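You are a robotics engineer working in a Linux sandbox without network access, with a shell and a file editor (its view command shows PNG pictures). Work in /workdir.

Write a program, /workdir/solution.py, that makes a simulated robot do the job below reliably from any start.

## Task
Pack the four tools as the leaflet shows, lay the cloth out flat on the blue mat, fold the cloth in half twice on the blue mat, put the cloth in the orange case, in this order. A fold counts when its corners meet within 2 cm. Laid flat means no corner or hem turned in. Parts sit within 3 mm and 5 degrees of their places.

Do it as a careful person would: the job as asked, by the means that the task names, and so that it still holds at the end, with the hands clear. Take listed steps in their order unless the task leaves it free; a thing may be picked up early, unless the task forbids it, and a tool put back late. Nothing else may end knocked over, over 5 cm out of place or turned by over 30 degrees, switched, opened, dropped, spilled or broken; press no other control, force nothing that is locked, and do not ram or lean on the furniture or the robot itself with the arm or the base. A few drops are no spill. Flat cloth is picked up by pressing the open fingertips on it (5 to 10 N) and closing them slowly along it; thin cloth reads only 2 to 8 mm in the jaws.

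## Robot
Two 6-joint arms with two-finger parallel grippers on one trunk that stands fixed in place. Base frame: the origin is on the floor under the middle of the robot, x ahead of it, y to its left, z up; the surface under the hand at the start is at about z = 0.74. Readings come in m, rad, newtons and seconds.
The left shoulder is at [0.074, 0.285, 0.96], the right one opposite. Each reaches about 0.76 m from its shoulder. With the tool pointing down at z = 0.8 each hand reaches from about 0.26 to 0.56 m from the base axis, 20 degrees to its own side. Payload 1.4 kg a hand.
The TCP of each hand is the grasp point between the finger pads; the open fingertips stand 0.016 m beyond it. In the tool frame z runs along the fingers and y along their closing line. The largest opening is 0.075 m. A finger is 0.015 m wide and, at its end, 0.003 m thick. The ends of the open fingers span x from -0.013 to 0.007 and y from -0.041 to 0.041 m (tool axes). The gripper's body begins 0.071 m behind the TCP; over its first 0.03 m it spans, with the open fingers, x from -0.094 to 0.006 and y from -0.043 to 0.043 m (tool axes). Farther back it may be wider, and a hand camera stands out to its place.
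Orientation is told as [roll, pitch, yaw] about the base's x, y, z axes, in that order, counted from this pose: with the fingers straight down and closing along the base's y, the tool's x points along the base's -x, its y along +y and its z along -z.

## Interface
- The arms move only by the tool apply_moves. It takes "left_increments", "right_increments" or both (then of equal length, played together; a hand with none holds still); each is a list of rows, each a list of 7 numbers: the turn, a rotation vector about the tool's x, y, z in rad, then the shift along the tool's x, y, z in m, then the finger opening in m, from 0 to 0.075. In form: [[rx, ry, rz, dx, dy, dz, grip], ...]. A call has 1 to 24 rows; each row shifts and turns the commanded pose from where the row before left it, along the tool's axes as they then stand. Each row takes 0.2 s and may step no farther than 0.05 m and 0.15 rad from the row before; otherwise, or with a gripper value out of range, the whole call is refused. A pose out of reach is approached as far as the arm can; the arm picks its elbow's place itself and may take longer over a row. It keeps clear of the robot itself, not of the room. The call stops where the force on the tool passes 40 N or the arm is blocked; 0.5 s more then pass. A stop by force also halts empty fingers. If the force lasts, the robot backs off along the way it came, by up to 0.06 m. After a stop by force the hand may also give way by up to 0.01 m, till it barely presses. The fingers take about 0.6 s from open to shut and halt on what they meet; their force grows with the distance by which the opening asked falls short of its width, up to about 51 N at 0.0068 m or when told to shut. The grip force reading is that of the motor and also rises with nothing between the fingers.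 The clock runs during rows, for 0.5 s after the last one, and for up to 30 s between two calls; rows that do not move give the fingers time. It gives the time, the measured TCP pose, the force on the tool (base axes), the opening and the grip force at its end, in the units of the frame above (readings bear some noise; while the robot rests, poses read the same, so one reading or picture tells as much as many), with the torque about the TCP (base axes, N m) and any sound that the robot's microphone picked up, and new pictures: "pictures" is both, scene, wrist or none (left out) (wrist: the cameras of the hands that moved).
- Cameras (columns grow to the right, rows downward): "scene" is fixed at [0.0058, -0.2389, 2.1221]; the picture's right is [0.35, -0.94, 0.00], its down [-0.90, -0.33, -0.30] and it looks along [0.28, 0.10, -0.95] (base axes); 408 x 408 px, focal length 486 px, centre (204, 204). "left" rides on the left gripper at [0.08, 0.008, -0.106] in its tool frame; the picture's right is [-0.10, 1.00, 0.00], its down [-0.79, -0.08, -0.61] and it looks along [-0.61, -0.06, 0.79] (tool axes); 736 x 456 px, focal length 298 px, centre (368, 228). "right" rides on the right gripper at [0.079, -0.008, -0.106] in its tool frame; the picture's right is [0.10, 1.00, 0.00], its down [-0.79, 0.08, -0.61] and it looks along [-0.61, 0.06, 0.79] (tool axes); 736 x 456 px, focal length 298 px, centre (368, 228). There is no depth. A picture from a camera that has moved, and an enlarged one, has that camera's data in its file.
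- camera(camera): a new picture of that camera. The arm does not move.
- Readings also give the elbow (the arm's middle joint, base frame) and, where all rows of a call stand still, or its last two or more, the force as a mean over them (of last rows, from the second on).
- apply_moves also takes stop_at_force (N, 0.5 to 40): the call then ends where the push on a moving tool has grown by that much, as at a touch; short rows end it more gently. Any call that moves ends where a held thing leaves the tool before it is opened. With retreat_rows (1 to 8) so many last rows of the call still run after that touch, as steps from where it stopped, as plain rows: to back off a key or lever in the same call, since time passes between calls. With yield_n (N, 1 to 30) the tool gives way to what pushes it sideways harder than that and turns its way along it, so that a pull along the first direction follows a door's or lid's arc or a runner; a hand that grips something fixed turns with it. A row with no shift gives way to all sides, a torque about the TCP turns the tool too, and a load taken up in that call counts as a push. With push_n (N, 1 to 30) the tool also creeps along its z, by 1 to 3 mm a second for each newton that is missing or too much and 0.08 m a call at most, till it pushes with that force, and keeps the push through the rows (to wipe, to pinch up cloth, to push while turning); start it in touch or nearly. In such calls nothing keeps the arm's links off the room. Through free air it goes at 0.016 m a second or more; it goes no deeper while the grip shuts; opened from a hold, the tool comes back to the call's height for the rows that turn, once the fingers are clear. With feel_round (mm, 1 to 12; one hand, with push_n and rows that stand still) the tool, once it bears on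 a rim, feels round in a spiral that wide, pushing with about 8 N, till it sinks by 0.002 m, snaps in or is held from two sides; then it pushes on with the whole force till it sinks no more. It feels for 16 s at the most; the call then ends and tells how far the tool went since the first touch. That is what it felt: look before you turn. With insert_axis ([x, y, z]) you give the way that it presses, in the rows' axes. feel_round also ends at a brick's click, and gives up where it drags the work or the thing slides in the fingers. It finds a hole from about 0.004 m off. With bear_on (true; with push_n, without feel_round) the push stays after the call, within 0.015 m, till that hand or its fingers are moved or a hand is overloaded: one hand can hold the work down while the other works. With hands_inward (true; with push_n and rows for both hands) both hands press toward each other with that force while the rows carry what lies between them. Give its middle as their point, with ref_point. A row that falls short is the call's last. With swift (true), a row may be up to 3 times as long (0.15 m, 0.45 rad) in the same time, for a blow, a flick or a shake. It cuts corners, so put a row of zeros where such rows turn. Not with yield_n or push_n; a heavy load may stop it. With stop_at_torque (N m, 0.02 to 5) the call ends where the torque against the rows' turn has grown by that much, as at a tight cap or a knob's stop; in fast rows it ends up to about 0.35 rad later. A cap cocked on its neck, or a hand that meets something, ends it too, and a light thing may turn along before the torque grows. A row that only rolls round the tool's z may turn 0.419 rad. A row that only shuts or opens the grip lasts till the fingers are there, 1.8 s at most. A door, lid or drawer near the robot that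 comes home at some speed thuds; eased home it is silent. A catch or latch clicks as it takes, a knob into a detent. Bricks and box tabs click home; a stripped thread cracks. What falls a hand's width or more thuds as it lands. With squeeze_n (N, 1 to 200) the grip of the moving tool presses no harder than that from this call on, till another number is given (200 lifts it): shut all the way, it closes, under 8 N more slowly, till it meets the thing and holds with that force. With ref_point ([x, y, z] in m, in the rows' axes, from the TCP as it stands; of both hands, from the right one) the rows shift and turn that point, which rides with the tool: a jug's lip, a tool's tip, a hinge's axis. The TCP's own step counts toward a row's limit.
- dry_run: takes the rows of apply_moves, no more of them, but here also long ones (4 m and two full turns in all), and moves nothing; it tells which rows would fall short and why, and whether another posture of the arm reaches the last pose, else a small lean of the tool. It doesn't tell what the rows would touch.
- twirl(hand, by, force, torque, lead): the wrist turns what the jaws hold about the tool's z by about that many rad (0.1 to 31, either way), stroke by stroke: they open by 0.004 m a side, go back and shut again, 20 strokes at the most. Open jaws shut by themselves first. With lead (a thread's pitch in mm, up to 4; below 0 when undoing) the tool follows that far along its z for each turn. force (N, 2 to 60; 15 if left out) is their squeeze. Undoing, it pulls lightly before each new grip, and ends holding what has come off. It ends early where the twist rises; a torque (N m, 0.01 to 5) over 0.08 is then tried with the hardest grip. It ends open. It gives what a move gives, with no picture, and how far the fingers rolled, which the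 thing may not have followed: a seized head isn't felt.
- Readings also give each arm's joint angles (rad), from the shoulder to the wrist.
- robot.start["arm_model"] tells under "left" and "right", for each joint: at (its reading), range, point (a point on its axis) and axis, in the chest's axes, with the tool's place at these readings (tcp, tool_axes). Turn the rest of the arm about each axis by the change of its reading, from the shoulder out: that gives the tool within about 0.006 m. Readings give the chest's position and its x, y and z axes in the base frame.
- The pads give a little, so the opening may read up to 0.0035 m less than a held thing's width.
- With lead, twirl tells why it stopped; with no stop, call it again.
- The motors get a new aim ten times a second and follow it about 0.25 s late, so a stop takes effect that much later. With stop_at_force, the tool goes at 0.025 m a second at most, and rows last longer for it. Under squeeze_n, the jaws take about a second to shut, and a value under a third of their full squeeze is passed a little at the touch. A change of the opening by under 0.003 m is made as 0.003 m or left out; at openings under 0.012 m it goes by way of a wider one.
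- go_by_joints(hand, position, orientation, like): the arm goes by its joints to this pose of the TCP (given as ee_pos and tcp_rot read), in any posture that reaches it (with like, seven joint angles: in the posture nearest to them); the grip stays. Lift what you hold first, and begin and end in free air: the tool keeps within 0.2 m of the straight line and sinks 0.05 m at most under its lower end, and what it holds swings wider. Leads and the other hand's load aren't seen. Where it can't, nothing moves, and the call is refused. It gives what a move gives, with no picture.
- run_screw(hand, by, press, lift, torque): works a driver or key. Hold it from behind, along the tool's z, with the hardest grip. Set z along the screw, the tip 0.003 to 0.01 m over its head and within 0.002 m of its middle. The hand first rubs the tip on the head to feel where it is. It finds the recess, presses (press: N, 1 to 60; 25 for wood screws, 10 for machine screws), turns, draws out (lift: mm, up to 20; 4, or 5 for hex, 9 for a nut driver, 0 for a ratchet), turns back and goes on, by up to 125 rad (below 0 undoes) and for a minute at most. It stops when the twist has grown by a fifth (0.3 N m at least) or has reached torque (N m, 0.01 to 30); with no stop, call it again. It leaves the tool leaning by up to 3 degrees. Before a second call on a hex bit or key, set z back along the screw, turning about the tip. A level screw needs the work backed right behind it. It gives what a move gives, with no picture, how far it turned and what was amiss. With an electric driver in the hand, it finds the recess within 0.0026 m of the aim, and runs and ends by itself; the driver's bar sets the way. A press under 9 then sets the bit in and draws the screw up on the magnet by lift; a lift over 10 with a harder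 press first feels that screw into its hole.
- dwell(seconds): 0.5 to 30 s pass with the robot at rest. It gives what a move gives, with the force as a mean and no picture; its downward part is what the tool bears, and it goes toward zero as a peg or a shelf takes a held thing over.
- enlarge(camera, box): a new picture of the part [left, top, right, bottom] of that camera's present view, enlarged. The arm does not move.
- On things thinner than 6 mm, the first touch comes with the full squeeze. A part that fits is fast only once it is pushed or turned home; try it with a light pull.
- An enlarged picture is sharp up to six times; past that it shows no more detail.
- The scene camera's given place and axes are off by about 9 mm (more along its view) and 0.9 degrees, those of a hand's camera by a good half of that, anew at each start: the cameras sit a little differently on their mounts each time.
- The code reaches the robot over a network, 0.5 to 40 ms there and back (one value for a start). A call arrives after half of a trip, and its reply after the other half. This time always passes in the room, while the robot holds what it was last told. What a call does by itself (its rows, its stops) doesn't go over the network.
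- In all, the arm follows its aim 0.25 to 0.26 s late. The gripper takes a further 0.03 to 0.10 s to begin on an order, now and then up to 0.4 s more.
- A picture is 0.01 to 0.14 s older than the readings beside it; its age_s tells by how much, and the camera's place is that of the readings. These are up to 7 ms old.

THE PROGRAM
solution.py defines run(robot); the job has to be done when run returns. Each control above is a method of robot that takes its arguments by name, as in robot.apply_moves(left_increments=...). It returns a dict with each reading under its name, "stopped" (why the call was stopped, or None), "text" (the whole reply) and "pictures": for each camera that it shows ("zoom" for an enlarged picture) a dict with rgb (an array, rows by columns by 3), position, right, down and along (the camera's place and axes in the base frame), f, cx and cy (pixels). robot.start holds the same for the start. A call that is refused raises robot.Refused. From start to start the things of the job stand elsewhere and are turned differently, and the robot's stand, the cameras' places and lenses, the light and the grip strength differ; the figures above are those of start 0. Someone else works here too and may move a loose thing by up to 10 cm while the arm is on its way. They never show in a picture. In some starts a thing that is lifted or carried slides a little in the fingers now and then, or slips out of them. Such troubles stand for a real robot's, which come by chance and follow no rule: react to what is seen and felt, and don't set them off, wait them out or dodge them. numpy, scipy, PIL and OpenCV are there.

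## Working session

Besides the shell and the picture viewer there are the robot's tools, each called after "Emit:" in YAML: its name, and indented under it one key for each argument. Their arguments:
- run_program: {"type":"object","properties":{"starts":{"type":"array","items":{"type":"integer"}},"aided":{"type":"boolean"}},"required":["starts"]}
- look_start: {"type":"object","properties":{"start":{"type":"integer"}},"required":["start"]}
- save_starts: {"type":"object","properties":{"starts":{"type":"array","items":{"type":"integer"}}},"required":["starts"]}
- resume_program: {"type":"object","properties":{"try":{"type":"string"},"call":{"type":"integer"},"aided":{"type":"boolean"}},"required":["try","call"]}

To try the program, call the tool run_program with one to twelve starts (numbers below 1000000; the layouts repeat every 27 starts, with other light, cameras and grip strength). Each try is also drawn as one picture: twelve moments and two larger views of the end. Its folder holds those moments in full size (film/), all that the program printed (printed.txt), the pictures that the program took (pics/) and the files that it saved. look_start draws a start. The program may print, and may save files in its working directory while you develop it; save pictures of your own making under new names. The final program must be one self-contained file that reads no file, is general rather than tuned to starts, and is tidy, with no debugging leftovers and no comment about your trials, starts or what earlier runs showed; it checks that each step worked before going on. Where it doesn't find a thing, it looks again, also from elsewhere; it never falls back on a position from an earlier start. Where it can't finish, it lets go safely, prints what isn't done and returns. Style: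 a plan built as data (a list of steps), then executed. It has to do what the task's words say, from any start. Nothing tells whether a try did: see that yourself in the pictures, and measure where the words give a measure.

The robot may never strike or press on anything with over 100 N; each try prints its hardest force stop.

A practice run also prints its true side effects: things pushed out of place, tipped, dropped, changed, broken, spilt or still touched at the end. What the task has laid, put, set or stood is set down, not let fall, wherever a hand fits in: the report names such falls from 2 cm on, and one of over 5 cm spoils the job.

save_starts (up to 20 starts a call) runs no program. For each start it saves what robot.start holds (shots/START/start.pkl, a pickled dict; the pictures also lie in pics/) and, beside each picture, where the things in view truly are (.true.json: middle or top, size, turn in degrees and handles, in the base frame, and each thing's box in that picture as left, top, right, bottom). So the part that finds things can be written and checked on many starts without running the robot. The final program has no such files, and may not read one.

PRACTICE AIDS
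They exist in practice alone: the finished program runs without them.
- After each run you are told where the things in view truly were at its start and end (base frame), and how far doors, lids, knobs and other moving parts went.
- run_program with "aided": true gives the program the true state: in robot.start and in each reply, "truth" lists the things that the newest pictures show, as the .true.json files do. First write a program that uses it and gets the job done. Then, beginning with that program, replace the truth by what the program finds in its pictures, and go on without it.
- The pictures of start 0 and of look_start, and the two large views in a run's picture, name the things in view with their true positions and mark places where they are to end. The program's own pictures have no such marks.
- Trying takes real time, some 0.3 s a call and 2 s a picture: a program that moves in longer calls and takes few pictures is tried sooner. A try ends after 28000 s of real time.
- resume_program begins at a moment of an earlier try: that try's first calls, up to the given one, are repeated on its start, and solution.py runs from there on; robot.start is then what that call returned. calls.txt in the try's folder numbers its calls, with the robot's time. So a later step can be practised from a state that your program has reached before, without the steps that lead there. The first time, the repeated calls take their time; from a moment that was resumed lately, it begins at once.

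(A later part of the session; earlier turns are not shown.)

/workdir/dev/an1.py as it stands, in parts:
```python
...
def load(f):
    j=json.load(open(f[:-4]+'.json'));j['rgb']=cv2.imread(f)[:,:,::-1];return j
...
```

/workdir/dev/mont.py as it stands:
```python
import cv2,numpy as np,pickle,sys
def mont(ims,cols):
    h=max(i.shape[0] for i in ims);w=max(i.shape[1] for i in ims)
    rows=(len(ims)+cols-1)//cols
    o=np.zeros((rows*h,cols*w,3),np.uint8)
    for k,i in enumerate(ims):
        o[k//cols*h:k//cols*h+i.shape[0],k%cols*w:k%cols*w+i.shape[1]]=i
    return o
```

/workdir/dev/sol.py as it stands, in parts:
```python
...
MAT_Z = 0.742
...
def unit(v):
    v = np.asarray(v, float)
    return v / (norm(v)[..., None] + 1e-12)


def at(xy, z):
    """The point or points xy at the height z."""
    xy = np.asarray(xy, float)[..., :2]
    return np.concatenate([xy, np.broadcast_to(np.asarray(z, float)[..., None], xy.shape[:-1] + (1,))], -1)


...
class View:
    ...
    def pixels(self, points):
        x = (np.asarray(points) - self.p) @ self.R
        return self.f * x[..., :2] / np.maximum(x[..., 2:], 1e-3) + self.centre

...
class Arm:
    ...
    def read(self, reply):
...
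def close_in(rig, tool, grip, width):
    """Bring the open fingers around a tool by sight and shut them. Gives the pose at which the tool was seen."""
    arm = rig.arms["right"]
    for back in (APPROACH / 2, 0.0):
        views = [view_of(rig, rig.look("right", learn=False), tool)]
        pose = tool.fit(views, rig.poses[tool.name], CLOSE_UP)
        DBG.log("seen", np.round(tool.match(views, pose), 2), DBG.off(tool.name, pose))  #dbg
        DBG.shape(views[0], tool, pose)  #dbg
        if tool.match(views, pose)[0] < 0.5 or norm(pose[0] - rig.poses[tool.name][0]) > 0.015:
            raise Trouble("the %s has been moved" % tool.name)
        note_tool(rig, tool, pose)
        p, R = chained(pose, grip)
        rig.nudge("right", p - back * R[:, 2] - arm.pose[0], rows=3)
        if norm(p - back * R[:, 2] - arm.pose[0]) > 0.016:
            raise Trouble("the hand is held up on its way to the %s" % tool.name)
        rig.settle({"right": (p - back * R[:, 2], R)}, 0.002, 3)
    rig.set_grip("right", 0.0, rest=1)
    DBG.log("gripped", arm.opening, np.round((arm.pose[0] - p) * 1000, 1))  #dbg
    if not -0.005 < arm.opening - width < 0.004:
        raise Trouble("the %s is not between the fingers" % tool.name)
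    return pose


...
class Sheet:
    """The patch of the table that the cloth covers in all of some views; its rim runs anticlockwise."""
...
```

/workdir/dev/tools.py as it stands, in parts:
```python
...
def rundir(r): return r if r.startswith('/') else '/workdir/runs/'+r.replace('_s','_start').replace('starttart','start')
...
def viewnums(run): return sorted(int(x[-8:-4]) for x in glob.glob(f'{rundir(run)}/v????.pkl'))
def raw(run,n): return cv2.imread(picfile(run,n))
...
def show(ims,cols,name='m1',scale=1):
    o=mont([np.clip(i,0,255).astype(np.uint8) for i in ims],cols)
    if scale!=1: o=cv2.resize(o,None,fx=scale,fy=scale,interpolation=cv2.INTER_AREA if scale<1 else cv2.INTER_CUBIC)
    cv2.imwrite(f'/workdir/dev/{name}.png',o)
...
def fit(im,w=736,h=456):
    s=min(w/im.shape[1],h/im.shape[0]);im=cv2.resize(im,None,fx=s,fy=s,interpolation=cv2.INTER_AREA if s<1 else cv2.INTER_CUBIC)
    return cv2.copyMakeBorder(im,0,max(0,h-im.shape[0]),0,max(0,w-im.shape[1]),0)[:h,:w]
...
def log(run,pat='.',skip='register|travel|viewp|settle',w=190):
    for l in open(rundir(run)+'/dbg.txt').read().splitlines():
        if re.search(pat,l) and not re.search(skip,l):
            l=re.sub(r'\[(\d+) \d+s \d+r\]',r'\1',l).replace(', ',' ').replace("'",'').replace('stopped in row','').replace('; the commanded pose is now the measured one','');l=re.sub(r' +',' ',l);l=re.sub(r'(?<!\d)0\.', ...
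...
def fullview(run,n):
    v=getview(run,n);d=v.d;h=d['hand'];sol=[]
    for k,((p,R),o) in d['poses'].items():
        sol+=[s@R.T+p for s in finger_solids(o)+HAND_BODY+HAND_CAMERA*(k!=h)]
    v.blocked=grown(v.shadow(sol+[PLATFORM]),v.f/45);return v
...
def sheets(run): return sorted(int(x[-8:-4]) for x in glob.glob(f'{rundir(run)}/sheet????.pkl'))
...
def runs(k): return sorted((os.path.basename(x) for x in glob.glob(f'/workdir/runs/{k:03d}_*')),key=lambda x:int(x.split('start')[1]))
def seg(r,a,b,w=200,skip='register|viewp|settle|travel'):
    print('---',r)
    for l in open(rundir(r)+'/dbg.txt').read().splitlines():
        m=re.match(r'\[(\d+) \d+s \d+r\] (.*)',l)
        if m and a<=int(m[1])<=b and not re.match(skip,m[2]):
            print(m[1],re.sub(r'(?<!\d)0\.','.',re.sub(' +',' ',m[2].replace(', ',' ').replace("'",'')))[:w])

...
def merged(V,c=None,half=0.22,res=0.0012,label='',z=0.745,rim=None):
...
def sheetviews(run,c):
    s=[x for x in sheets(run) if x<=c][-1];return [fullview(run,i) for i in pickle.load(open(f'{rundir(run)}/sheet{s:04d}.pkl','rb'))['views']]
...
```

View /workdir/dev/m1.png

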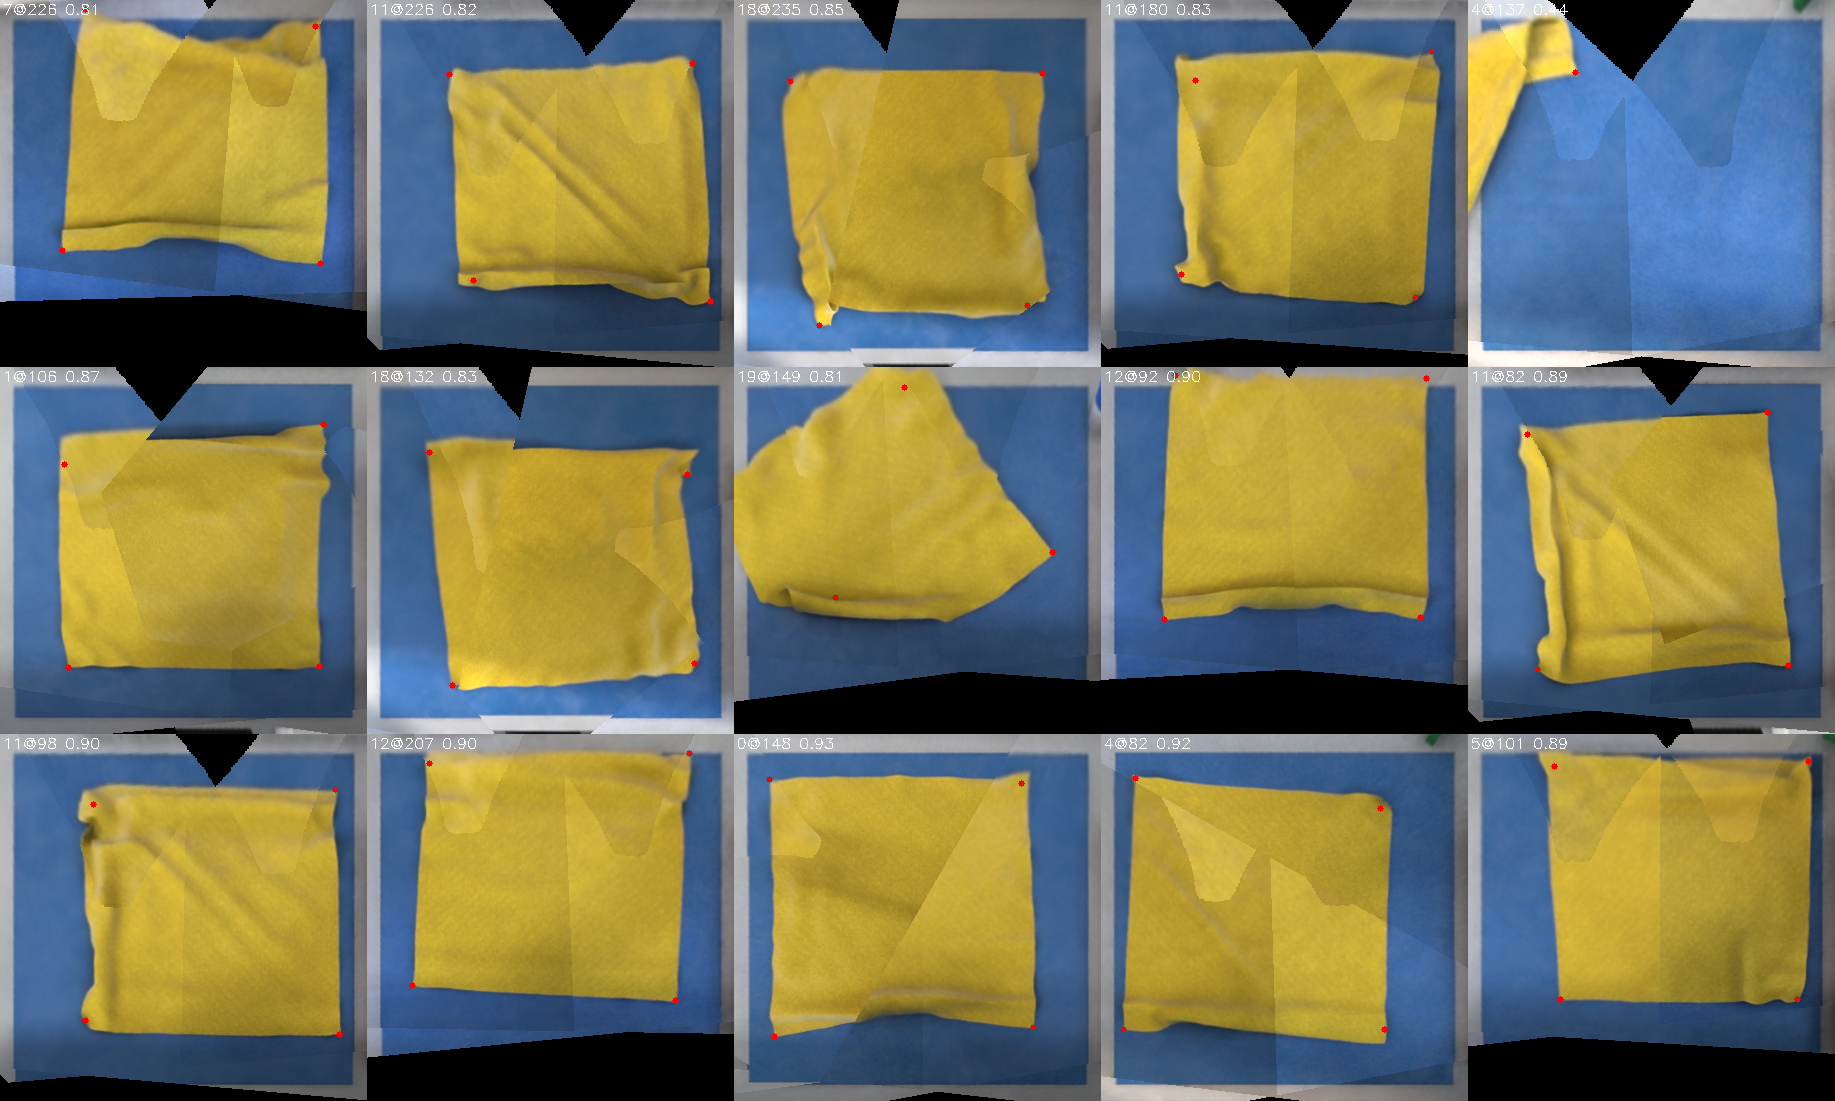

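```bash
cd /workdir/dev; python - <<'E'
from tools import *
ims=[]
for s in (0,14,19,25):
    r='026_start%d'%s
    for l in open(rundir(r)+'/dbg.txt'):
        if 'has been moved' in l and len(ims)<9:
            n=int(l[1:].split()[0]);n=max(x for x in viewnums(r) if x<=n);v=fullview(r,n);sn=max(x for x in sheets(r) if x<=n)
            d=pickle.load(open(f'{rundir(r)}/sheet{sn:04d}.pkl','rb'));im=raw(r,n).copy();im[v.blocked]//=2
            cv2.polylines(im,[v.pixels(at(d['rim'],MAT_Z)).clip(-3000,3000).astype(np.int32)],True,(0,0,255),1);cv2.putText(im,f'{s} {n}',(2,20),0,0.7,(255,255,255),2);ims.append(fit(im,600,372))
show(ims,3)
seg('026_start7',175,212,w=170,skip='register|viewp|settle|cloth|sides')
seg('026_start1',212,238,w=170,skip='register|viewp|settle|cloth|sides')
E
```

```text
--- 026_start7
175 checkpoint 175 sheet_views trailing
175 slide [-.05 -. ]
175 plan [[-5.0 -15.0] [-7.0 -31.0]] .03 .38
175 travel [left right] .0 .0 .017
179 pressed {left: [4.0 -1.0 2.0] right: [3.0 1.0 1.0]}
180 stroke .05 [.03 .024]
181 stroke .05 [.025 .022]
182 stroke .05 [-.016 -.023]
183 travel [left right] .0 .003 .018
186 travel [left] .0 .036 .057
189 checkpoint 189 sheet_views trailing
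189 slide [-.05 -. ]
189 plan [[-1.0 -26.0] [-14.0 -34.0]] .02 .8
189 travel [left right] .0 .003 .017
193 pressed {left: [2.0 -2.0 1.0] right: [2.0 -.0 1.0]}
194 stroke .05 [.027 .015]
195 !! STOP stopped in row 3 (right hand): the force on the tool passed its limit at 40 N (the readings are from after the stop); the commanded pose is now the measured one
195 stroke .05 [.025 .008]
196 stroke .05 [-.031 -.015]
196 tight .71 {left: ([.167 .161 .794] [-13.0 -34.0 -47.0] .7) right: ([.201 -.042 .794] [-19.0 -41.0 22.0] .74)} [-.002 .019 .176]
197 !! left hand out of reach approached as far as the arm can: row 2 (row 2: the arm would meet the robots body; short by .003 m and .087 rad)
200 !! left hand out of reach approached as far as the arm can: row 1 (row 1: the arm would meet the robots body; short by .003 m and .087 rad)
200 !! refused it found no way there; nothing moved
202 !! left hand out of reach approached as far as the arm can: row 1 (row 1: the arm would meet the robots body; short by .006 m and .14 rad)
202 !! refused it found no way there; nothing moved
203 TROUBLE the arms were stopped on their way [slide_cloth:1490 stroke_cloth:1303 shift:877 carry:872]
203 !! refused it found no way there; nothing moved
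203 !! refused it found no way there; nothing moved
203 travel [left right] .0 .003 -.005
207 travel [left] .0 .031 .052
210 checkpoint 210 sheet_views trailing
210 plan [[-85.0 3.0] [96.0 3.0]] .0 .01
210 edge [[.207 .186] [.232 -.101]] -1.0
210 plan [[-85.0 3.0] [96.0 3.0]] .0 .01
210 travel [left right] .13 .002 .016
--- 026_start1
212 checkpoint 212 sheet_views trailing
212 slide [.05 . ]
212 plan [[.0 54.0] [.0 53.0]] 1.73 19.62
212 plan [[168.0 -4.0] [-3.0 42.0]] .29 1.74
212 edge [[.297 -.102] [.605 -.096]] 1.0
212 plan [[168.0 -4.0] [-3.0 42.0]] .29 1.74
212 travel [right left] .23 .004 .016
216 pressed {right: [-2.0 -1.0 3.0] left: [-3.0 4.0 -3.0]}
217 shut {right: (.0018 [-2.0 -9.0 3.0]) left: (.0018 [-4.0 -9.0 -2.0])}
218 PINCH .04 {right: (.0018 [168.0 -4.0] [.311 -.073]) left: (.0018 [-3.0 42.0] [.58 -.068])}
219 !! right hand out of reach approached as far as the arm can: row 11 (row 11: joint 6 at its end (1 is at the shoulder); short by .003 m and .07 rad)
222 !! right hand out of reach approached as far as the arm can: row 1 (row 1: joint 6 at its end (1 is at the shoulder); short by .003 m and .105 rad)
225 !! right hand out of reach approached as far as the arm can: row 1 (row 1: joint 6 at its end (1 is at the shoulder); short by .005 m and .122 rad)
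227 TROUBLE the arms were stopped on their way [lay_by_edge:1479 lay_by_hem:1406 lay_out:1245 carry_cloth:1221 carry:872]
230 travel [left] .0 .034 .055
234 travel [left right] .0 .014 .035
238 checkpoint 238 sheet_views trailing
238 plan [[-146.0 4.0] [32.0 2.0]] .0 .01
238 edge [[.497 .097] [.252 -.057]] -1.0
238 plan [[-146.0 4.0] [32.0 2.0]] .0 .01
238 travel [left right] .33 .004 .015
```

View /workdir/dev/m1.png

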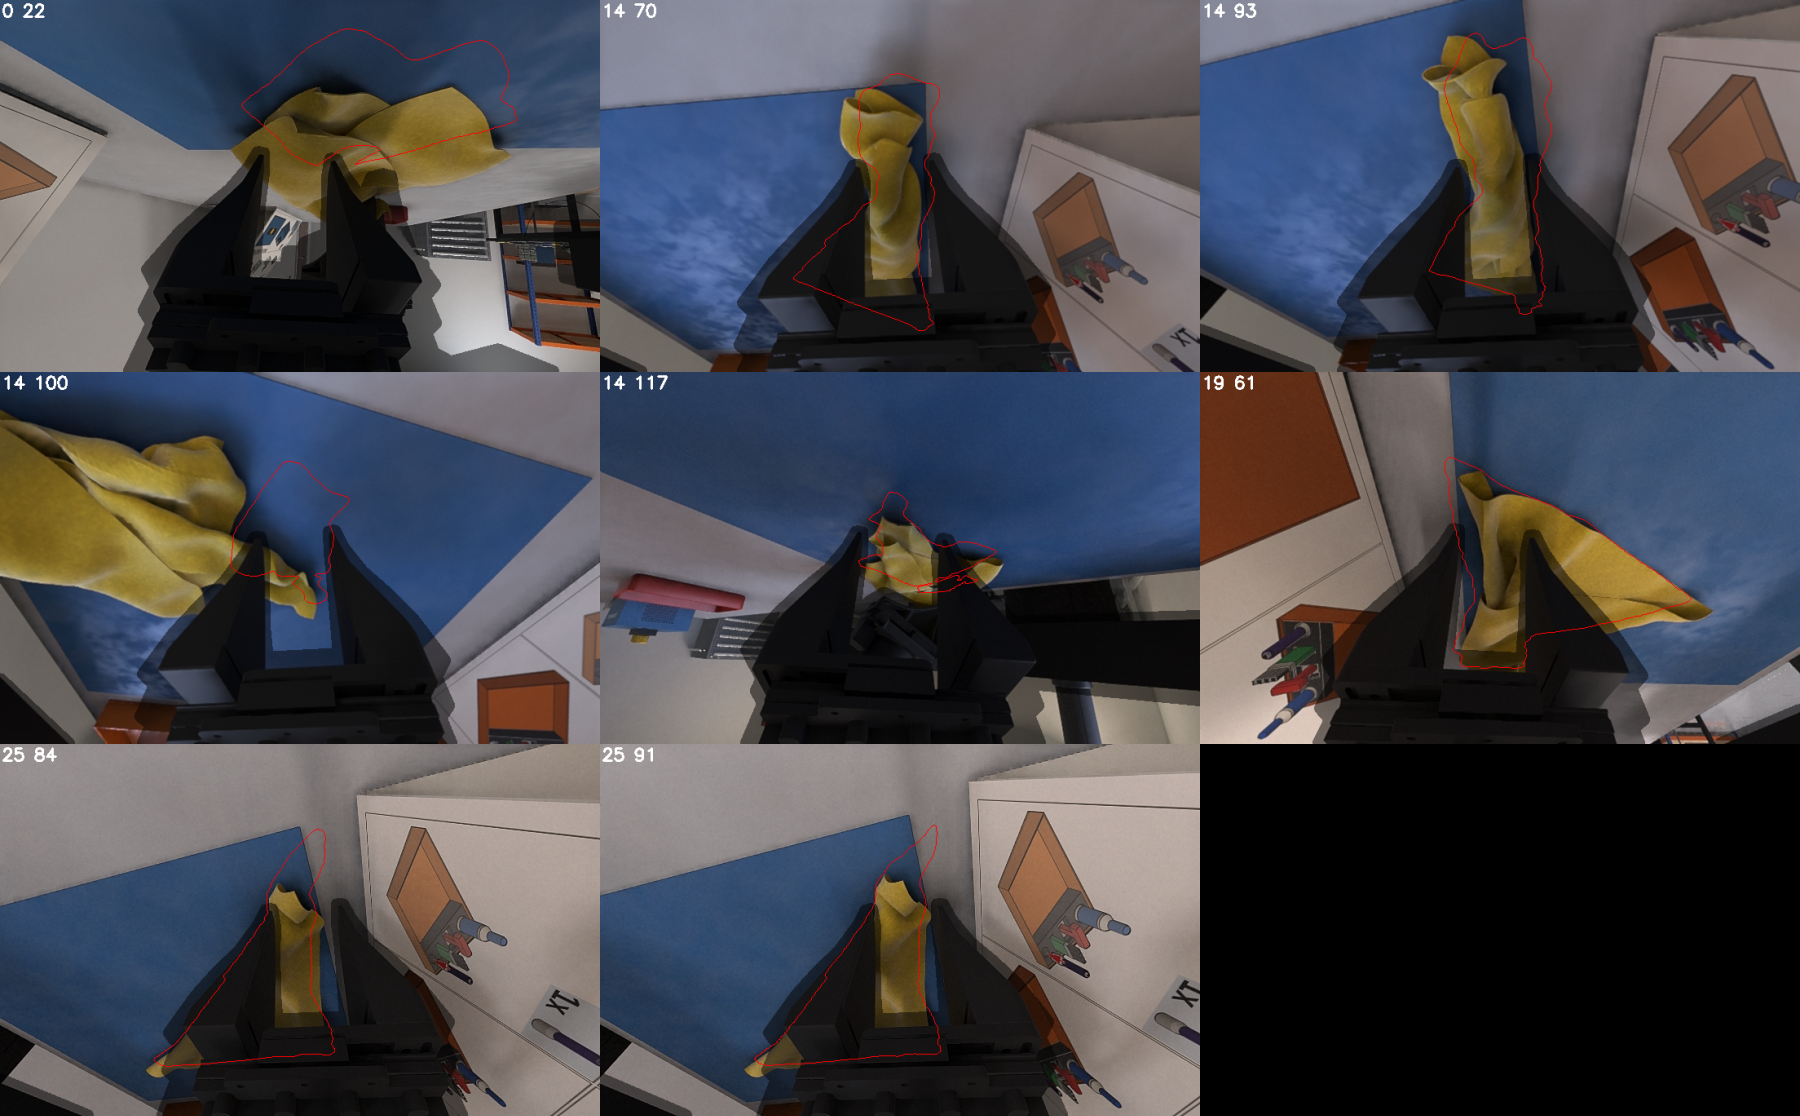

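```bash
cd /workdir/dev; python - <<'E'
from tools import *
num=lambda s:np.array([float(x) for x in re.findall(r'-?\d+\.?\d*',s)])
for r in runs(26):
    L=[l.split('] ',1)[1] for l in open(rundir(r)+'/dbg.txt').read().splitlines() if l.startswith('[')];last=None;cur=None
    for l in L:
        if l.startswith('slide'): cur=dict(s=num(l),st=[],plan=None)
        if cur and l.startswith('plan') and cur['plan'] is None: cur['plan']=num(l)[:-2].astype(int)
        if cur and l.startswith('pressed'): cur['z']=num(l)[2::3]
        if cur and l.startswith('stroke'): cur['st'].append((num(l)[1:]*1000).round().astype(int).tolist())
        if l.startswith('cloth'):
            v=num(l);C=v[:12].reshape(4,3)[:,:2]
            if l.startswith('cloth stroked') and cur:
                w=unit(cur['s']);o=np.argsort(-(last[0]@w));print(r[9:],(cur['s']*1000).astype(int),cur['plan'],cur['st'],'moved',((C-last[0])@w)[o].astype(int),last[1],v[12]);cur=None
            last=C,v[12]
E
```

```text
0 [50  0] [ 3 22  3 26] [[7, 8], [-7, -15]] moved [37 30 24 36] 0.93 0.95
0 [-58   0] [ -1  -8  -3 -12] [[16, 15], [0, -4]] moved [51 49 45 47] 0.95 0.99
1 [-50   0] [  2 -21  -5 -19] [[10, 13], [-10, -4]] moved [44 41  0 19] 0.87 0.95
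1 [-50   0] [  1 -36  -8 -35] [[-4, 2]] moved [40 43 20 42] 0.95 0.97
1 [63  0] [-1  6  4 16] [[7, 14], [3, -9]] moved [60 50 61 46] 0.97 0.98
1 [50  0] [-1 29 -2 30] [[6, 9], [-2, -12]] moved [27 29  0 19] 0.93 0.98
4 [50  0] [-5 25 -6 19] [[4, 12], [-2, -19]] moved [40 43 11 26] 0.92 0.98
4 [50  0] [-3 34  0 30] [[19, 27], [-12, -21]] moved [34 41 33 38] 0.98 0.97
5 [-50   0] [  8 -21  -5 -32] [[24, 7], [-7, 3]] moved [41 45 11 22] 0.89 0.96
5 [-50   0] [  4 -35 -18 -36] [[5, 2], [2, 0]] moved [41 45 44 41] 0.96 0.97
5 [61  0] [-1  4  2 14] [[13, 10], [7, -3], [-8, -14]] moved [55 47 55 46] 0.97 0.98
5 [0 9] [87  0] [[4]] moved [0 0 0 0] 0.98 0.98
5 [0 9] [88  0] [[3]] moved [0 0 0 0] 0.98 0.98
5 [0 8] [87  0] [[4]] moved [0 1 0 0] 0.98 0.98
5 [0 6] [88  0] [[3]] moved [0 0 0 0] 0.98 0.98
5 [50  0] [ 1 30 -1 38] [[6, 3], [-9, -2]] moved [39 24  7 22] 0.92 0.97
5 [-56   0] [  6 -13   1 -25] [[12, 9], [-19, 2]] moved [45 47 38 48] 0.97 0.98
5 [-9  0] [  2 -12   1 -26] [[3, 3]] moved [0 2 0 2] 0.98 0.98
7 [-50   0] [ -5 -15  -7 -31] [[30, 24], [25, 22], [-16, -23]] moved [12 52  0 35] 0.89 0.9
8 [-50   0] [  0 -15  -5 -18] [[15, 16], [-8, -14]] moved [34 37 20 18] 0.83 0.91
8 [-50   0] [  5 -33  -1 -30] [[2, 4], [2, 2]] moved [35 41 42 31] 0.91 0.98
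11 [-50   0] [ -2 -15  -7 -25] [[14, 6], [-10, -2]] moved [40 46 12 23] 0.9 0.97
11 [-50   0] [  2 -27 -10 -33] [[11, 1], [-14, 0]] moved [43 50 13 35] 0.93 0.99
11 [52  0] [-2  5 -2 18] [[12, 13], [1, -7]] moved [39 46 37 44] 0.99 0.97
11 [-50   0] [ -2 -10  -3 -27] [[22, 8], [-4, -1]] moved [47 37  0 36] 0.83 0.95
11 [-50   0] [ -7 -24 -30 -35] [[27, 3], [-2, 0]] moved [34 54 37 23] 0.95 0.95
12 [-50   0] [ -3 -17  -8 -27] [[23, 8], [-3, 0]] moved [46 38  0 36] 0.91 0.98
12 [-50   0] [ -6 -25 -12 -36] [[19, 4], [-17, 2]] moved [44 50 39 13] 0.93 0.98
12 [48  0] [-4 17 -4  8] [[18, 10], [-30, -2]] moved [30 36 37 42] 0.98 0.94
12 [-50   0] [ -2 -17  -3 -29] [[21, 5], [-16, 0]] moved [47 40  2 32] 0.9 0.98
18 [-50   0] [  5 -13   1  -5] [[20, 11], [-1, 3]] moved [35 35  0  5] 0.83 0.91
18 [-50   0] [  7 -24  -2 -17] [[23, 13], [-17, -15]] moved [21 33  9 18] 0.91 0.96
18 [50  0] [ 6 26  7 34] [[0, 11], [0, -6]] moved [33 39 20 28] 0.95 0.98
18 [50  0] [ 0 34  1 44] [[1, 5], [0, 4], [-1, -3]] moved [39 38 41 38] 0.98 0.96
25 [-50   0] [  4 -15   1 -15] [[6, 18], [-4, -3]] moved [45 40 18 15] 0.89 0.97
25 [-50   0] [  1 -33  -3 -33] [[2, 3]] moved [43 37 30 32] 0.97 0.98
25 [40  0] [-3 10 -2  8] [[12, 17], [-6, -3]] moved [27 32 23 29] 0.98 0.98
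25 [-50   0] [ -1 -35  -4 -36] [[2, 2]] moved [39 37 32 32] 0.97 0.99
25 [50  0] [-1 10 -1 10] [[14, 18], [4, -2], [-10, -2]] moved [39 41 44 45] 0.99 0.97
```

```bash
cd /workdir/dev; python - <<'E'
from tools import *
ims=[]
for s,c in ((5,125),(4,96),(11,204),(8,218),(18,160),(18,198),(18,212),(12,173),(11,191),(1,117),(25,125),(11,110),(0,223),(11,155),(25,221)):
    r='026_start%d'%s;V=sheetviews(r,c);S=Sheet(V);ims.append(merged(V,c=S.middle,half=0.185,res=0.001,label=f'{s}@{c}'))
show(ims,5)
E
```

```text
(no output)
```

View /workdir/dev/m1.png

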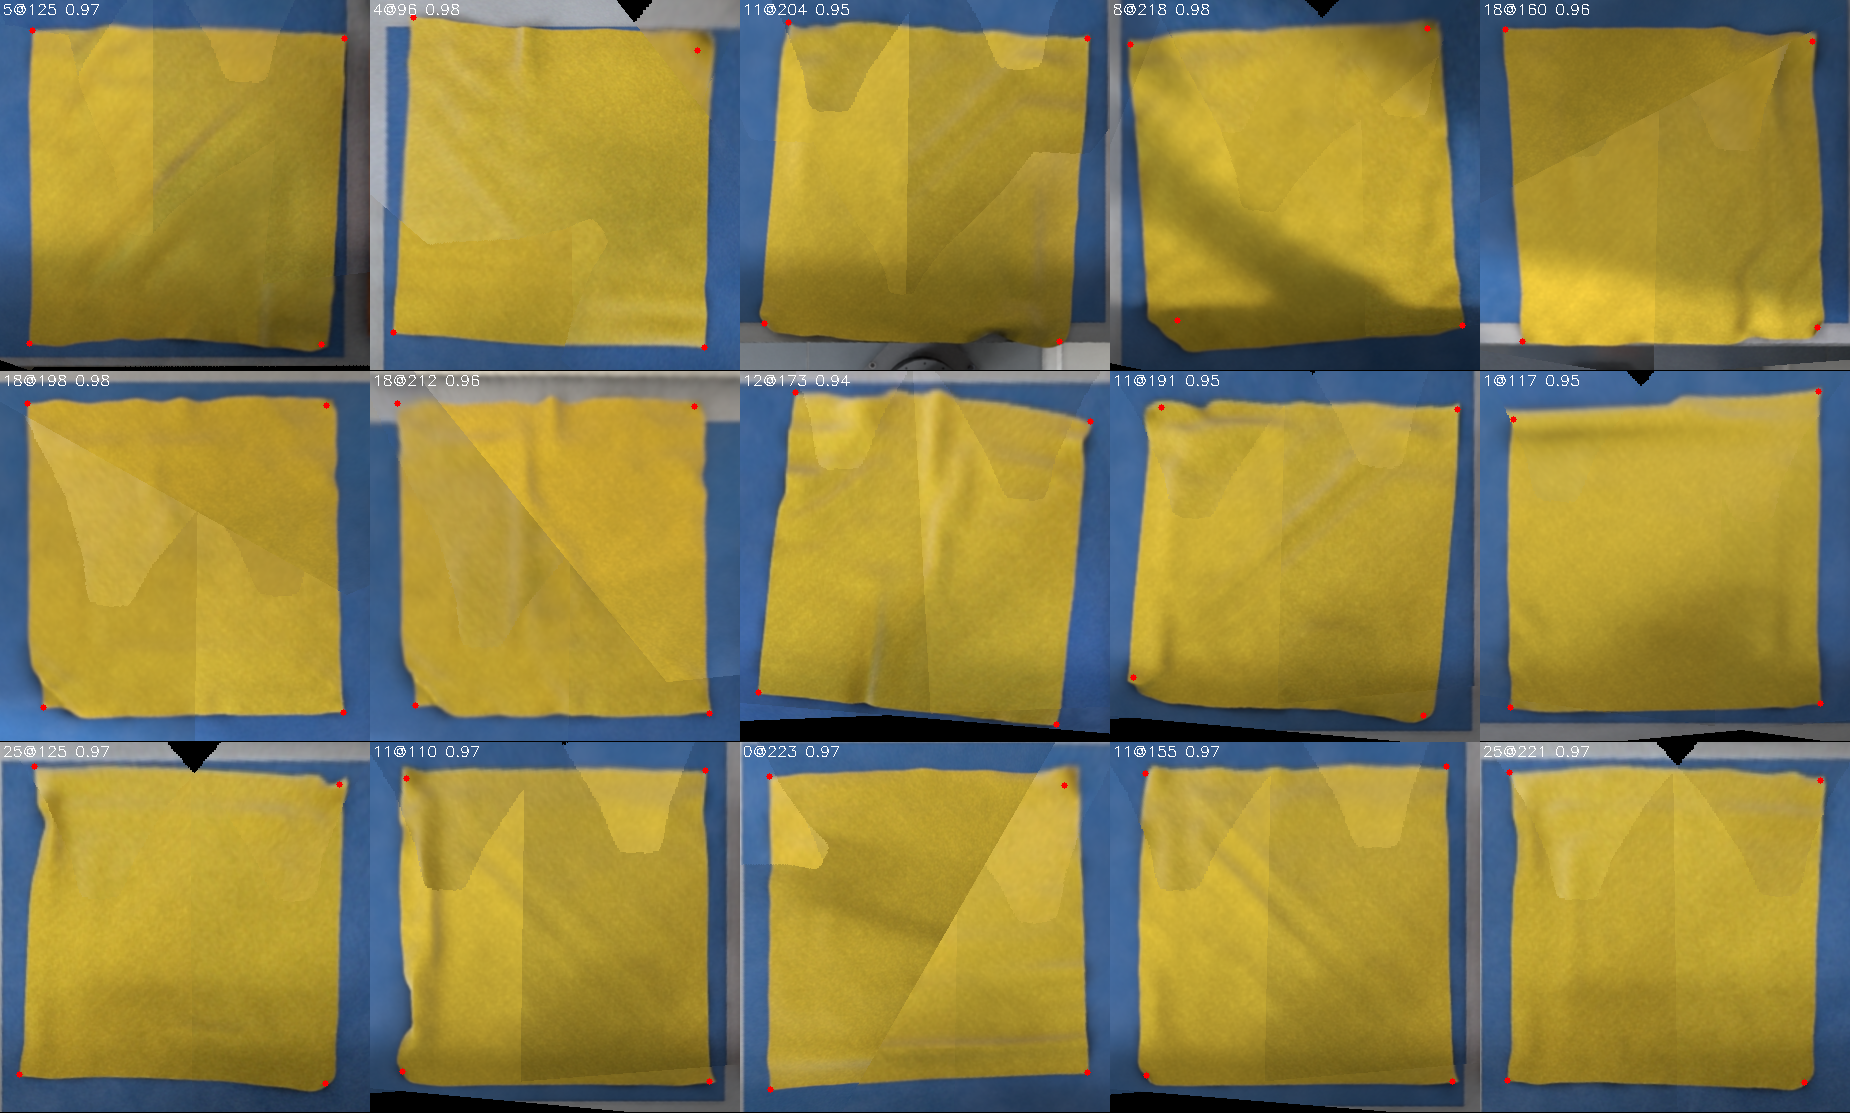

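```bash
cd /workdir/dev; cat mock.py | cut -c1-200; cat build.py; sed -n 110,240p src/20_vision.py
```

```text
"""Kinematic stand-in: perfect tracking, flat-shaded pictures. Only for catching slips in the code."""
import sys,os,pickle,glob,json,runpy,time,copy
import numpy as np,cv2
from scipy.spatial.transform import Rotation
import sol as S
def truths(n):
    T={}
    for f in glob.glob(f'/workdir/shots/{n}/pics/*.true.json'):
        j=json.load(open(f));j=j if isinstance(j,list) else j.get('things',j)
        for x in j: T[x['name']]=x
    m=T['blue mat']['top']
    T.setdefault('case leaflet',dict(name='case leaflet',size=[0.42,0.193,0.265],centre=[m[0]+0.34,m[1],0.87],yaw=-90))
    T.setdefault('service case',dict(name='service case',size=[0,0,0.036],centre=[m[0]-0.035,m[1]-0.335,0.758],yaw=-90))
    return T
class Refused(Exception): pass
class Mock:
    Refused=Refused
    def __init__(s,n,aided=True):
        s.start=pickle.load(open(f'/workdir/shots/{n}/start.pkl','rb'));s.T=truths(n);s.t=0;s.aided=aided
        s.arm={h:S.Arm(h,s.start) for h in S.SIDE};s.cmd={h:s.arm[h].reading for h in S.SIDE};s.w={h:0.075 for h in S.SIDE};s.extra=None
        if aided: s.start['truth']=list(s.T.values())
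    def pose(s,h):
        p,R=s.cmd[h];a=s.arm[h]
        if len(getattr(s,'held',{}))==2 and s.w['left']==s.w['right']==0:
            d=s.cmd[S.OTHER[h]][0]-p;p=p+S.unit(d)*max(S.norm(d)-0.29,0)/2
        q=S.inverse(h,p,R)
        q0=q;f=0
        for _ in range(12):
            tp,tR,pts,ax=a.true_pose(q);tip=tp+0.016*tR[:,2];low=tip[2]-0.006*abs(tR[2,0])
            if f==0 and low>=0.7418: break
            J=np.cross(ax,tip-pts)[:,2];f=f+0.7*(0.742-low)/(J*J/S.STIFFNESS).sum();q=q+0.7*(q0+J/S.STIFFNESS*f-q)
        return S.forward(h,q)[:2]
    def reply(s):
        r=dict(stopped=None,time_s=s.t,text='',pictures={})
        if s.aided: r['truth']=list(s.T.values())
        for h in s.cmd:
            p,R=s.pose(h);q=S.inverse(h,p,R)
            r.update({h+'_ee_pos':list(p),h+'_tcp_rot':list(Rotation.from_matrix(R@S.DOWN).as_euler('xyz')),h+'_contact_force':[0,0,0],h+'_opening':max(s.w[h],s.tool[2] if h=='right' and getattr(s,'to
        return r
    def apply_moves(s,left_increments=None,right_increments=None,**k):
        if left_increments and right_increments: assert len(left_increments)==len(right_increments)
        f=3 if k.get('swift') else 1
        for h,rows in(('left',left_increments),('right',right_increments)):
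            if rows is None: continue
            assert 1<=len(rows)<=24;json.dumps(rows);json.dumps(k)
            for r in rows:
                assert S.norm(np.array(r[:3]))<=0.15*f and S.norm(np.array(r[3:6]))<=0.05*f and 0<=r[6]<=0.075,r
                p,R=s.cmd[h];s.cmd[h]=(p+R@r[3:6],R@S.exp_rot(r[:3]));s.w[h]=r[6]
                if S.joint_room(S.inverse(h,*s.cmd[h]))<-0.01: print('MOCK: out of reach',h,np.round(s.cmd[h][0],3))
        s.cloth()
        s.t+=0.5+0.2*len(left_increments or right_increments)
        return s.reply()
    def things(s):
        T=s.T
        if not hasattr(s,'P'):
            s.P={t.name:S.standing(T.get(t.name,dict(centre=[0.6,-0.5]))['centre'][:2],np.radians(T.get(t.name,dict(yaw=0))['yaw']+90*(t.name!='dusting brush'))) for t in S.TOOLS};s.tool=None
            s.P['service case']=S.standing(np.array(T['service case']['centre'][:2])-[0.037,0],0);s.P['case leaflet']=S.standing(T['case leaflet']['centre'][:2],np.radians(T['case leaflet']['yaw']+90)
        a=s.arm['right'];hand=a.true_pose(S.inverse('right',*s.cmd['right']))[:2]
        if s.tool and s.w['right']>0:
            p,R=s.P[s.tool[0]];s.P[s.tool[0]]=(S.at(p,max(p[2],0.744 if p[1]<s.P['service case'][0][1]+0.1 else 0.742)),R);s.tool=None
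        if s.tool: s.P[s.tool[0]]=S.chained(hand,s.tool[1])
        elif s.w['right']==0:
            for t in S.TOOLS:
                p,R=s.P[t.name]
                if S.norm(p+t.height*S.UP-hand[0])<0.01: s.tool=t.name,S.chained(S.inverted(hand),(p,R)),t.widths[int(abs(hand[1][:,1]@R[:,1])>0.5)]
    def cloth(s):
        s.things()
        r=s.reply();[a.read(r) for a in s.arm.values()];tip={h:s.arm[h].tip for h in S.SIDE};st=s.__dict__.setdefault('held',{})
        if 'cloth' not in s.T or os.environ.get('RECT'): return
        def put(c): s.T['cloth']=dict(s.T['cloth'],own_corners=S.at(np.array(c),0.744).tolist())
        C=np.array(s.T['cloth']['own_corners'])[:,:2];gone=[h for h in st if s.w[h]>0]
        for h in S.SIDE:
            if s.w[h]==0 and tip[h][2]<0.76 and h not in st: st[h]=[tip[h],0]
            if h in st: st[h][1]=max(st[h][1],tip[h][2]);s.top=max(getattr(s,'top',0),tip[h][2])
        if list(st)==['left'] and s.w['left']==0 and st['left'][1]>1.1 and tip['left'][2]<0.8: put(tip['left'][:2]+[[0,0],[-0.03,-0.27],[-0.1,-0.31],[-0.14,-0.24]]) if not getattr(s,'drawn',0) else 0;
        if len(st)==2 and 0.002<s.w['left']<0.005: pass
        if s.w["left"]==s.w["right"]==0.07 and tip['left'][2]<0.75: put((C.min(0)+C.max(0))/2+S.rectangle([0.154,0.154]))
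        if gone:
            mid=sum(tip[h] for h in gone)[:2]/len(gone);d=mid-sum(st[h][0] for h in gone)[:2]/len(gone);lo,hi=C.min(0),C.max(0);c=(lo+hi)/2
            ln=S.unit((tip['left']-tip['right'])[:2]);rect=lambda m,w,hf:put(S.place([*m,S.bearing(w)],S.rectangle(hf)))
            if gone==['right'] and 'left' in st and st['left'][1]>1.1 and st['right'][1]>0.9:
                put([tip['left'][:2],tip['right'][:2],*[(tip['left']+tip['right'])[:2]/2+[0.2,e] for e in(0,0.001)]]);del st['right'];return
            if len(gone)==2 and st['left'][1]>1.0: put(mid+S.rectangle([0.145,0.154])+[0.135 if mid[0]<0.4 else -0.135,0])
            elif len(gone)==2 and st['left'][1]<0.8: pass
            elif len(gone)==2 and st['left'][1]>0.9: w=-S.left_of(ln);rect(mid-0.065*w,w,[0.077,0.154 if S.norm(tip['left']-tip['right'])>0.2 else 0.077])
            elif gone==['right'] and st['right'][1]>0.79: put(np.array(s.T['service case']['centre'][:2])+[-0.037,0]+S.rectangle([0.075,0.075]))
            st.clear()
    def go_by_joints(s,hand,position,orientation,like=None):
        s.cmd[hand]=(np.array(position),Rotation.from_euler('xyz',orientation).as_matrix()@S.DOWN);return s.reply()
    def dry_run(s,**k): json.dumps(k);return dict(text='ok')
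    def dwell(s,seconds): s.t+=seconds;return s.reply()
    def render(s,h,win=None):
        if h=='scene': return s.start['pictures']['scene']
        a=s.arm[h];a.read(s.reply());p,R,_=a.camera(a.q,a.travel);f,cx,cy=297.6,368,228
        if win is not None: k=736/(win[2]-win[0]);f,cx,cy=f*k,(cx-win[0])*k,(cy-win[1])*k
        pic=dict(rgb=np.full((456,736,3),150,np.uint8),f=f,cx=cx,cy=cy,position=p,right=R[:,0],down=R[:,1],along=R[:,2]);v=S.View(pic,1.0);im=pic['rgb']
        im[v.shadow([S.at(S.rectangle(S.MAT_HALF)+s.T['blue mat']['top'][:2],S.MAT_Z)])]=(40,90,160)
        if 'cloth' in s.T: im[v.shadow([np.array(s.T['cloth']['own_corners'])])]=(200,180,40)
        if s.w[h]==0 and 0.76<a.tip[2]<0.78: im[v.shadow([S.at(a.tip[:2]+S.rectangle([0.03,0.03]),S.MAT_Z)])]=(40,90,160)
        s.things()
        for sh,col in((S.LEAFLET,(170,80,30)),(S.CASE,(170,80,30)),*sorted(zip(S.TOOLS,((20,45,100),(130,30,25),(30,90,45),(60,35,100))),key=lambda x:-S.norm(s.P[x[0].name][0]-p))):
            for c,*solids in sh.layers: im[np.all([v.shadow([S.carried(x,*s.P[sh.name])]) for x in solids],0)]=col if c else (70,70,70)
        if s.extra: s.extra(v,im)
        im[v.shadow(a.solids(False))]=50
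        return pic
    def camera(s,camera): return dict(pictures={camera:s.render(camera)})
    def enlarge(s,camera,box): return dict(pictures={'zoom':s.render(camera,box)})
def mock_of(n):
    if ':' not in n: return Mock(int(n))
    r,c=n.split(':');m=Mock(int(r.split('start')[1]));st=pickle.load(open(f'/workdir/runs/{r}/state{int(c):04d}.pkl','rb'));m.T.update(st['truth'])
    for h,d in st['arms'].items(): m.cmd[h]=d['command'];m.w[h]=d['grip'];m.arm[h].model=d['model'];m.start[h+'_ee_pos']=d['reading'][0]
    if os.environ.get('RECT'): x0,x1,y0,y1=map(float,os.environ['RECT'].split(','));m.T['cloth']=dict(m.T['cloth'],own_corners=[[x0,y0,.744],[x1,y0,.744],[x1,y1,.744],[x0,y1,.744]])
    if m.T['cloth']['lies_open']<0.35 and not os.environ.get('RECT'): m.T['cloth']=dict(m.T['cloth'],own_corners=S.at(S.place([*m.T['cloth']['centre'][:2],-0.785],S.rectangle([0.076,0.076])),0.744).to
    m.start['time_s']=m.t=st.get('t',0);m.start['truth']=list(m.T.values());return m
if __name__=='__main__':
    os.makedirs('/tmp/mock',exist_ok=True);os.chdir('/tmp/mock')
    for n in sys.argv[1:]:
        for f in glob.glob('/tmp/mock/*'): os.remove(f)
        t=time.time();m=mock_of(n);runpy.run_path('/workdir/solution.py')['run'](m);print(n,'sim',round(m.t),'cpu',round(time.time()-t))
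import sys,glob,re
args=[a for a in sys.argv[1:] if not a.startswith('-')]
final='--final' in sys.argv
parts=[p for p in sorted(glob.glob('/workdir/dev/src/*.py')) if '05_dbg' not in p]
src=''.join(open(p).read() for p in parts)
if final: src=''.join(l for l in src.splitlines(True) if not l.rstrip().endswith('#dbg')).rstrip()+'\n'
else:
    src=src.replace('\nTABLE_Z =','\n'+open('/workdir/dev/src/05_dbg.py').read()+'\nTABLE_Z =',1)
    open('/workdir/dev/sol.py','w').write(src)
    for a in args: src+='\n'+open('/workdir/dev/'+a).read()
if not final and '--lib' not in sys.argv: src+='\nrun=_guard(run)\n'
compile(src,'solution.py','exec')
if '--lib' not in sys.argv: open('/workdir/solution.py','w').write(src)
    r, g, b = np.moveaxis(rgb, -1, 0)
    return (g < 0.59 * b - 1) & (contrast(g, r) > 0.08)


def is_red(rgb):
    r, g, b = np.moveaxis(rgb, -1, 0)
    return (contrast(r, g) > 0.3) & (g - b < 0.17 * (r - b))


def is_green(rgb):
    r, g, b = np.moveaxis(rgb, -1, 0)
    return (contrast(g, r) > 0.16) & (contrast(g, b) > 0.1)


def is_purple(rgb):
    r, g, b = np.moveaxis(rgb, -1, 0)
    return (contrast(b, g) > 0.18) & (contrast(r, g) > 0.04) & (b > r)


def grown(mask, pixels):
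    """A mask grown by so many pixels, or shrunk if they are below zero."""
    size = 2 * int(round(abs(pixels))) + 1
    disc = cv2.getStructuringElement(cv2.MORPH_ELLIPSE, (size, size))
    return (cv2.dilate if pixels > 0 else cv2.erode)(mask.astype(np.uint8), disc) > 0


def patches(mask, least):
    """The connected patches of a mask with at least so many pixels, largest first."""
    count, labels, stats, _ = cv2.connectedComponentsWithStats(mask.astype(np.uint8))
    order = sorted(range(1, count), key=lambda i: -stats[i, 4])
    return [labels == i for i in order if stats[i, 4] >= least]


def outline(mask, step=1, holes=False):
    """Boundary pixels of a mask and their outward normals."""
    contours, _ = cv2.findContours(mask.astype(np.uint8), cv2.RETR_LIST if holes else cv2.RETR_EXTERNAL, cv2.CHAIN_APPROX_NONE)
    if not contours:
        return np.zeros((0, 2)), np.zeros((0, 2))
    points = np.vstack([c[::step, 0] for c in contours])
    soft = cv2.GaussianBlur(mask.astype(np.float32), (0, 0), 2.5)
    slope = np.dstack([cv2.Sobel(soft, cv2.CV_32F, 1, 0), cv2.Sobel(soft, cv2.CV_32F, 0, 1)])
    return points.astype(float), -unit(slope[points[:, 1], points[:, 0]])


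def steepest(profiles, offsets):
    """Where along each profile its values fall fastest, and by how much they fall there."""
    fall = profiles[:, :-1] - profiles[:, 1:]
    middles = (offsets[:-1] + offsets[1:]) / 2
    near = np.abs(middles - middles[fall.argmax(1)][:, None]) <= 4 * (offsets[1] - offsets[0])
    weights = np.maximum(fall - 0.3 * fall.max(1, keepdims=True), 0) * near
    return weights @ middles / (weights.sum(1) + 1e-9), (fall * near).sum(1)


def mat_border(view):
    """Pixels where the mat meets the bare table, and their outward normals."""
    mask = sum(patches(is_mat(view.rgb) & ~view.blocked, 600), np.zeros(view.blocked.shape, int))
    points, normals = outline(mask, 3)
    offsets = np.arange(-5, 5.1, 0.5)
    line = points[:, None] + offsets[:, None] * normals[:, None]
    colours = view.sample(view.rgb, line)
    good = is_table(colours[:, -3:].mean(1)) & view.free(line).all(1)
    shift, _ = steepest(colours[..., 2] - colours[..., 0], offsets)
    return (points + shift[:, None] * normals)[good], normals[good]


def border_on_table(view, border):
    points, normals = border
    spots = view.on_level(points, MAT_Z)[:, :2]
    ahead = view.on_level(points + left_of(normals), MAT_Z)[:, :2]
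    return spots, left_of(unit(ahead - spots))


def find_mat(views):
    """The mat's rough pose (x, y, yaw), or None if too little of its border is in view."""
    spots, normals = map(np.vstack, zip(*[border_on_table(v, mat_border(v)) for v in views]))
    near = norm(spots) < 1.0
    spots, normals = spots[near], normals[near]
    if len(spots) < 40:
        return None
    yaw = np.angle(np.exp(4j * np.arctan2(normals[:, 1], normals[:, 0])).sum()) / 4
    middle = []
    for axis, half in zip((along(yaw), left_of(along(yaw))), MAT_HALF):
        facing = normals @ axis
        votes = (spots @ axis - np.sign(facing) * half)[np.abs(facing) > 0.97]
        if len(votes) < 15:
            return None
        support = (np.abs(votes - votes[:, None]) < 0.02).sum(1)
        middle.append(np.median(votes[np.abs(votes - votes[support.argmax()]) < 0.05]))
    return np.r_[place((0, 0, yaw), middle), yaw]


def line_misfit(view, sights, starts, ends):
    """Distances (px) of lines of sight from projected edges, and their slopes by the camera's twist."""
    plane = np.cross(starts - view.p, ends - view.p)
    scale = view.f / norm((plane @ view.R)[:, :2])
    rays = sights @ view.R.T
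    slopes = np.hstack([np.cross(rays, ends - starts), np.cross(rays, plane)])
    return (plane * rays).sum(1) * scale, slopes * scale[:, None]


def register(view, mat, spread):
    """Move a view's camera till the mat's border fits; spread is the covariance of its pose before.

    Returns the information matrix and the gradient that the border gives, or None.
    """
    border = mat_border(view)
    if len(border[0]) < 25:
        return None
    corners = at(place(mat, rectangle(MAT_HALF)), MAT_Z)
    outward = -left_of(unit(np.roll(corners, -1, 0) - corners)[:, :2])
    sights = view.sight(border[0])
    prior, moved, before = np.linalg.inv(spread), np.zeros(6), (view.p, view.R)
    first = 3 * view.f * np.sqrt(np.trace(spread[3:, 3:]))
    for scale in np.r_[np.geomspace(max(first / 2, 2), 1, 8), 1, 1]:
        spots, normals = border_on_table(view, border)
        side = (normals @ outward.T).argmax(1)
        misfit, slopes = line_misfit(view, sights, corners[side], corners[(side + 1) % 4])
        weights = ((normals * outward[side]).sum(1) > 0.9) / (1 + (misfit / scale) ** 2) ** 2 / (1.5 * scale) ** 2
        information, gradient = slopes.T @ (slopes * weights[:, None]), slopes.T @ (weights * misfit)
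        step = -np.linalg.solve(information + prior, gradient + prior @ moved)
        view.shift(step)
        moved += step
    if (np.abs(misfit) < 1).sum() < max(25, 0.4 * len(misfit)) or moved @ prior @ moved > 60:
        view.p, view.R = before
        return None
    return information, gradient + information @ step
```

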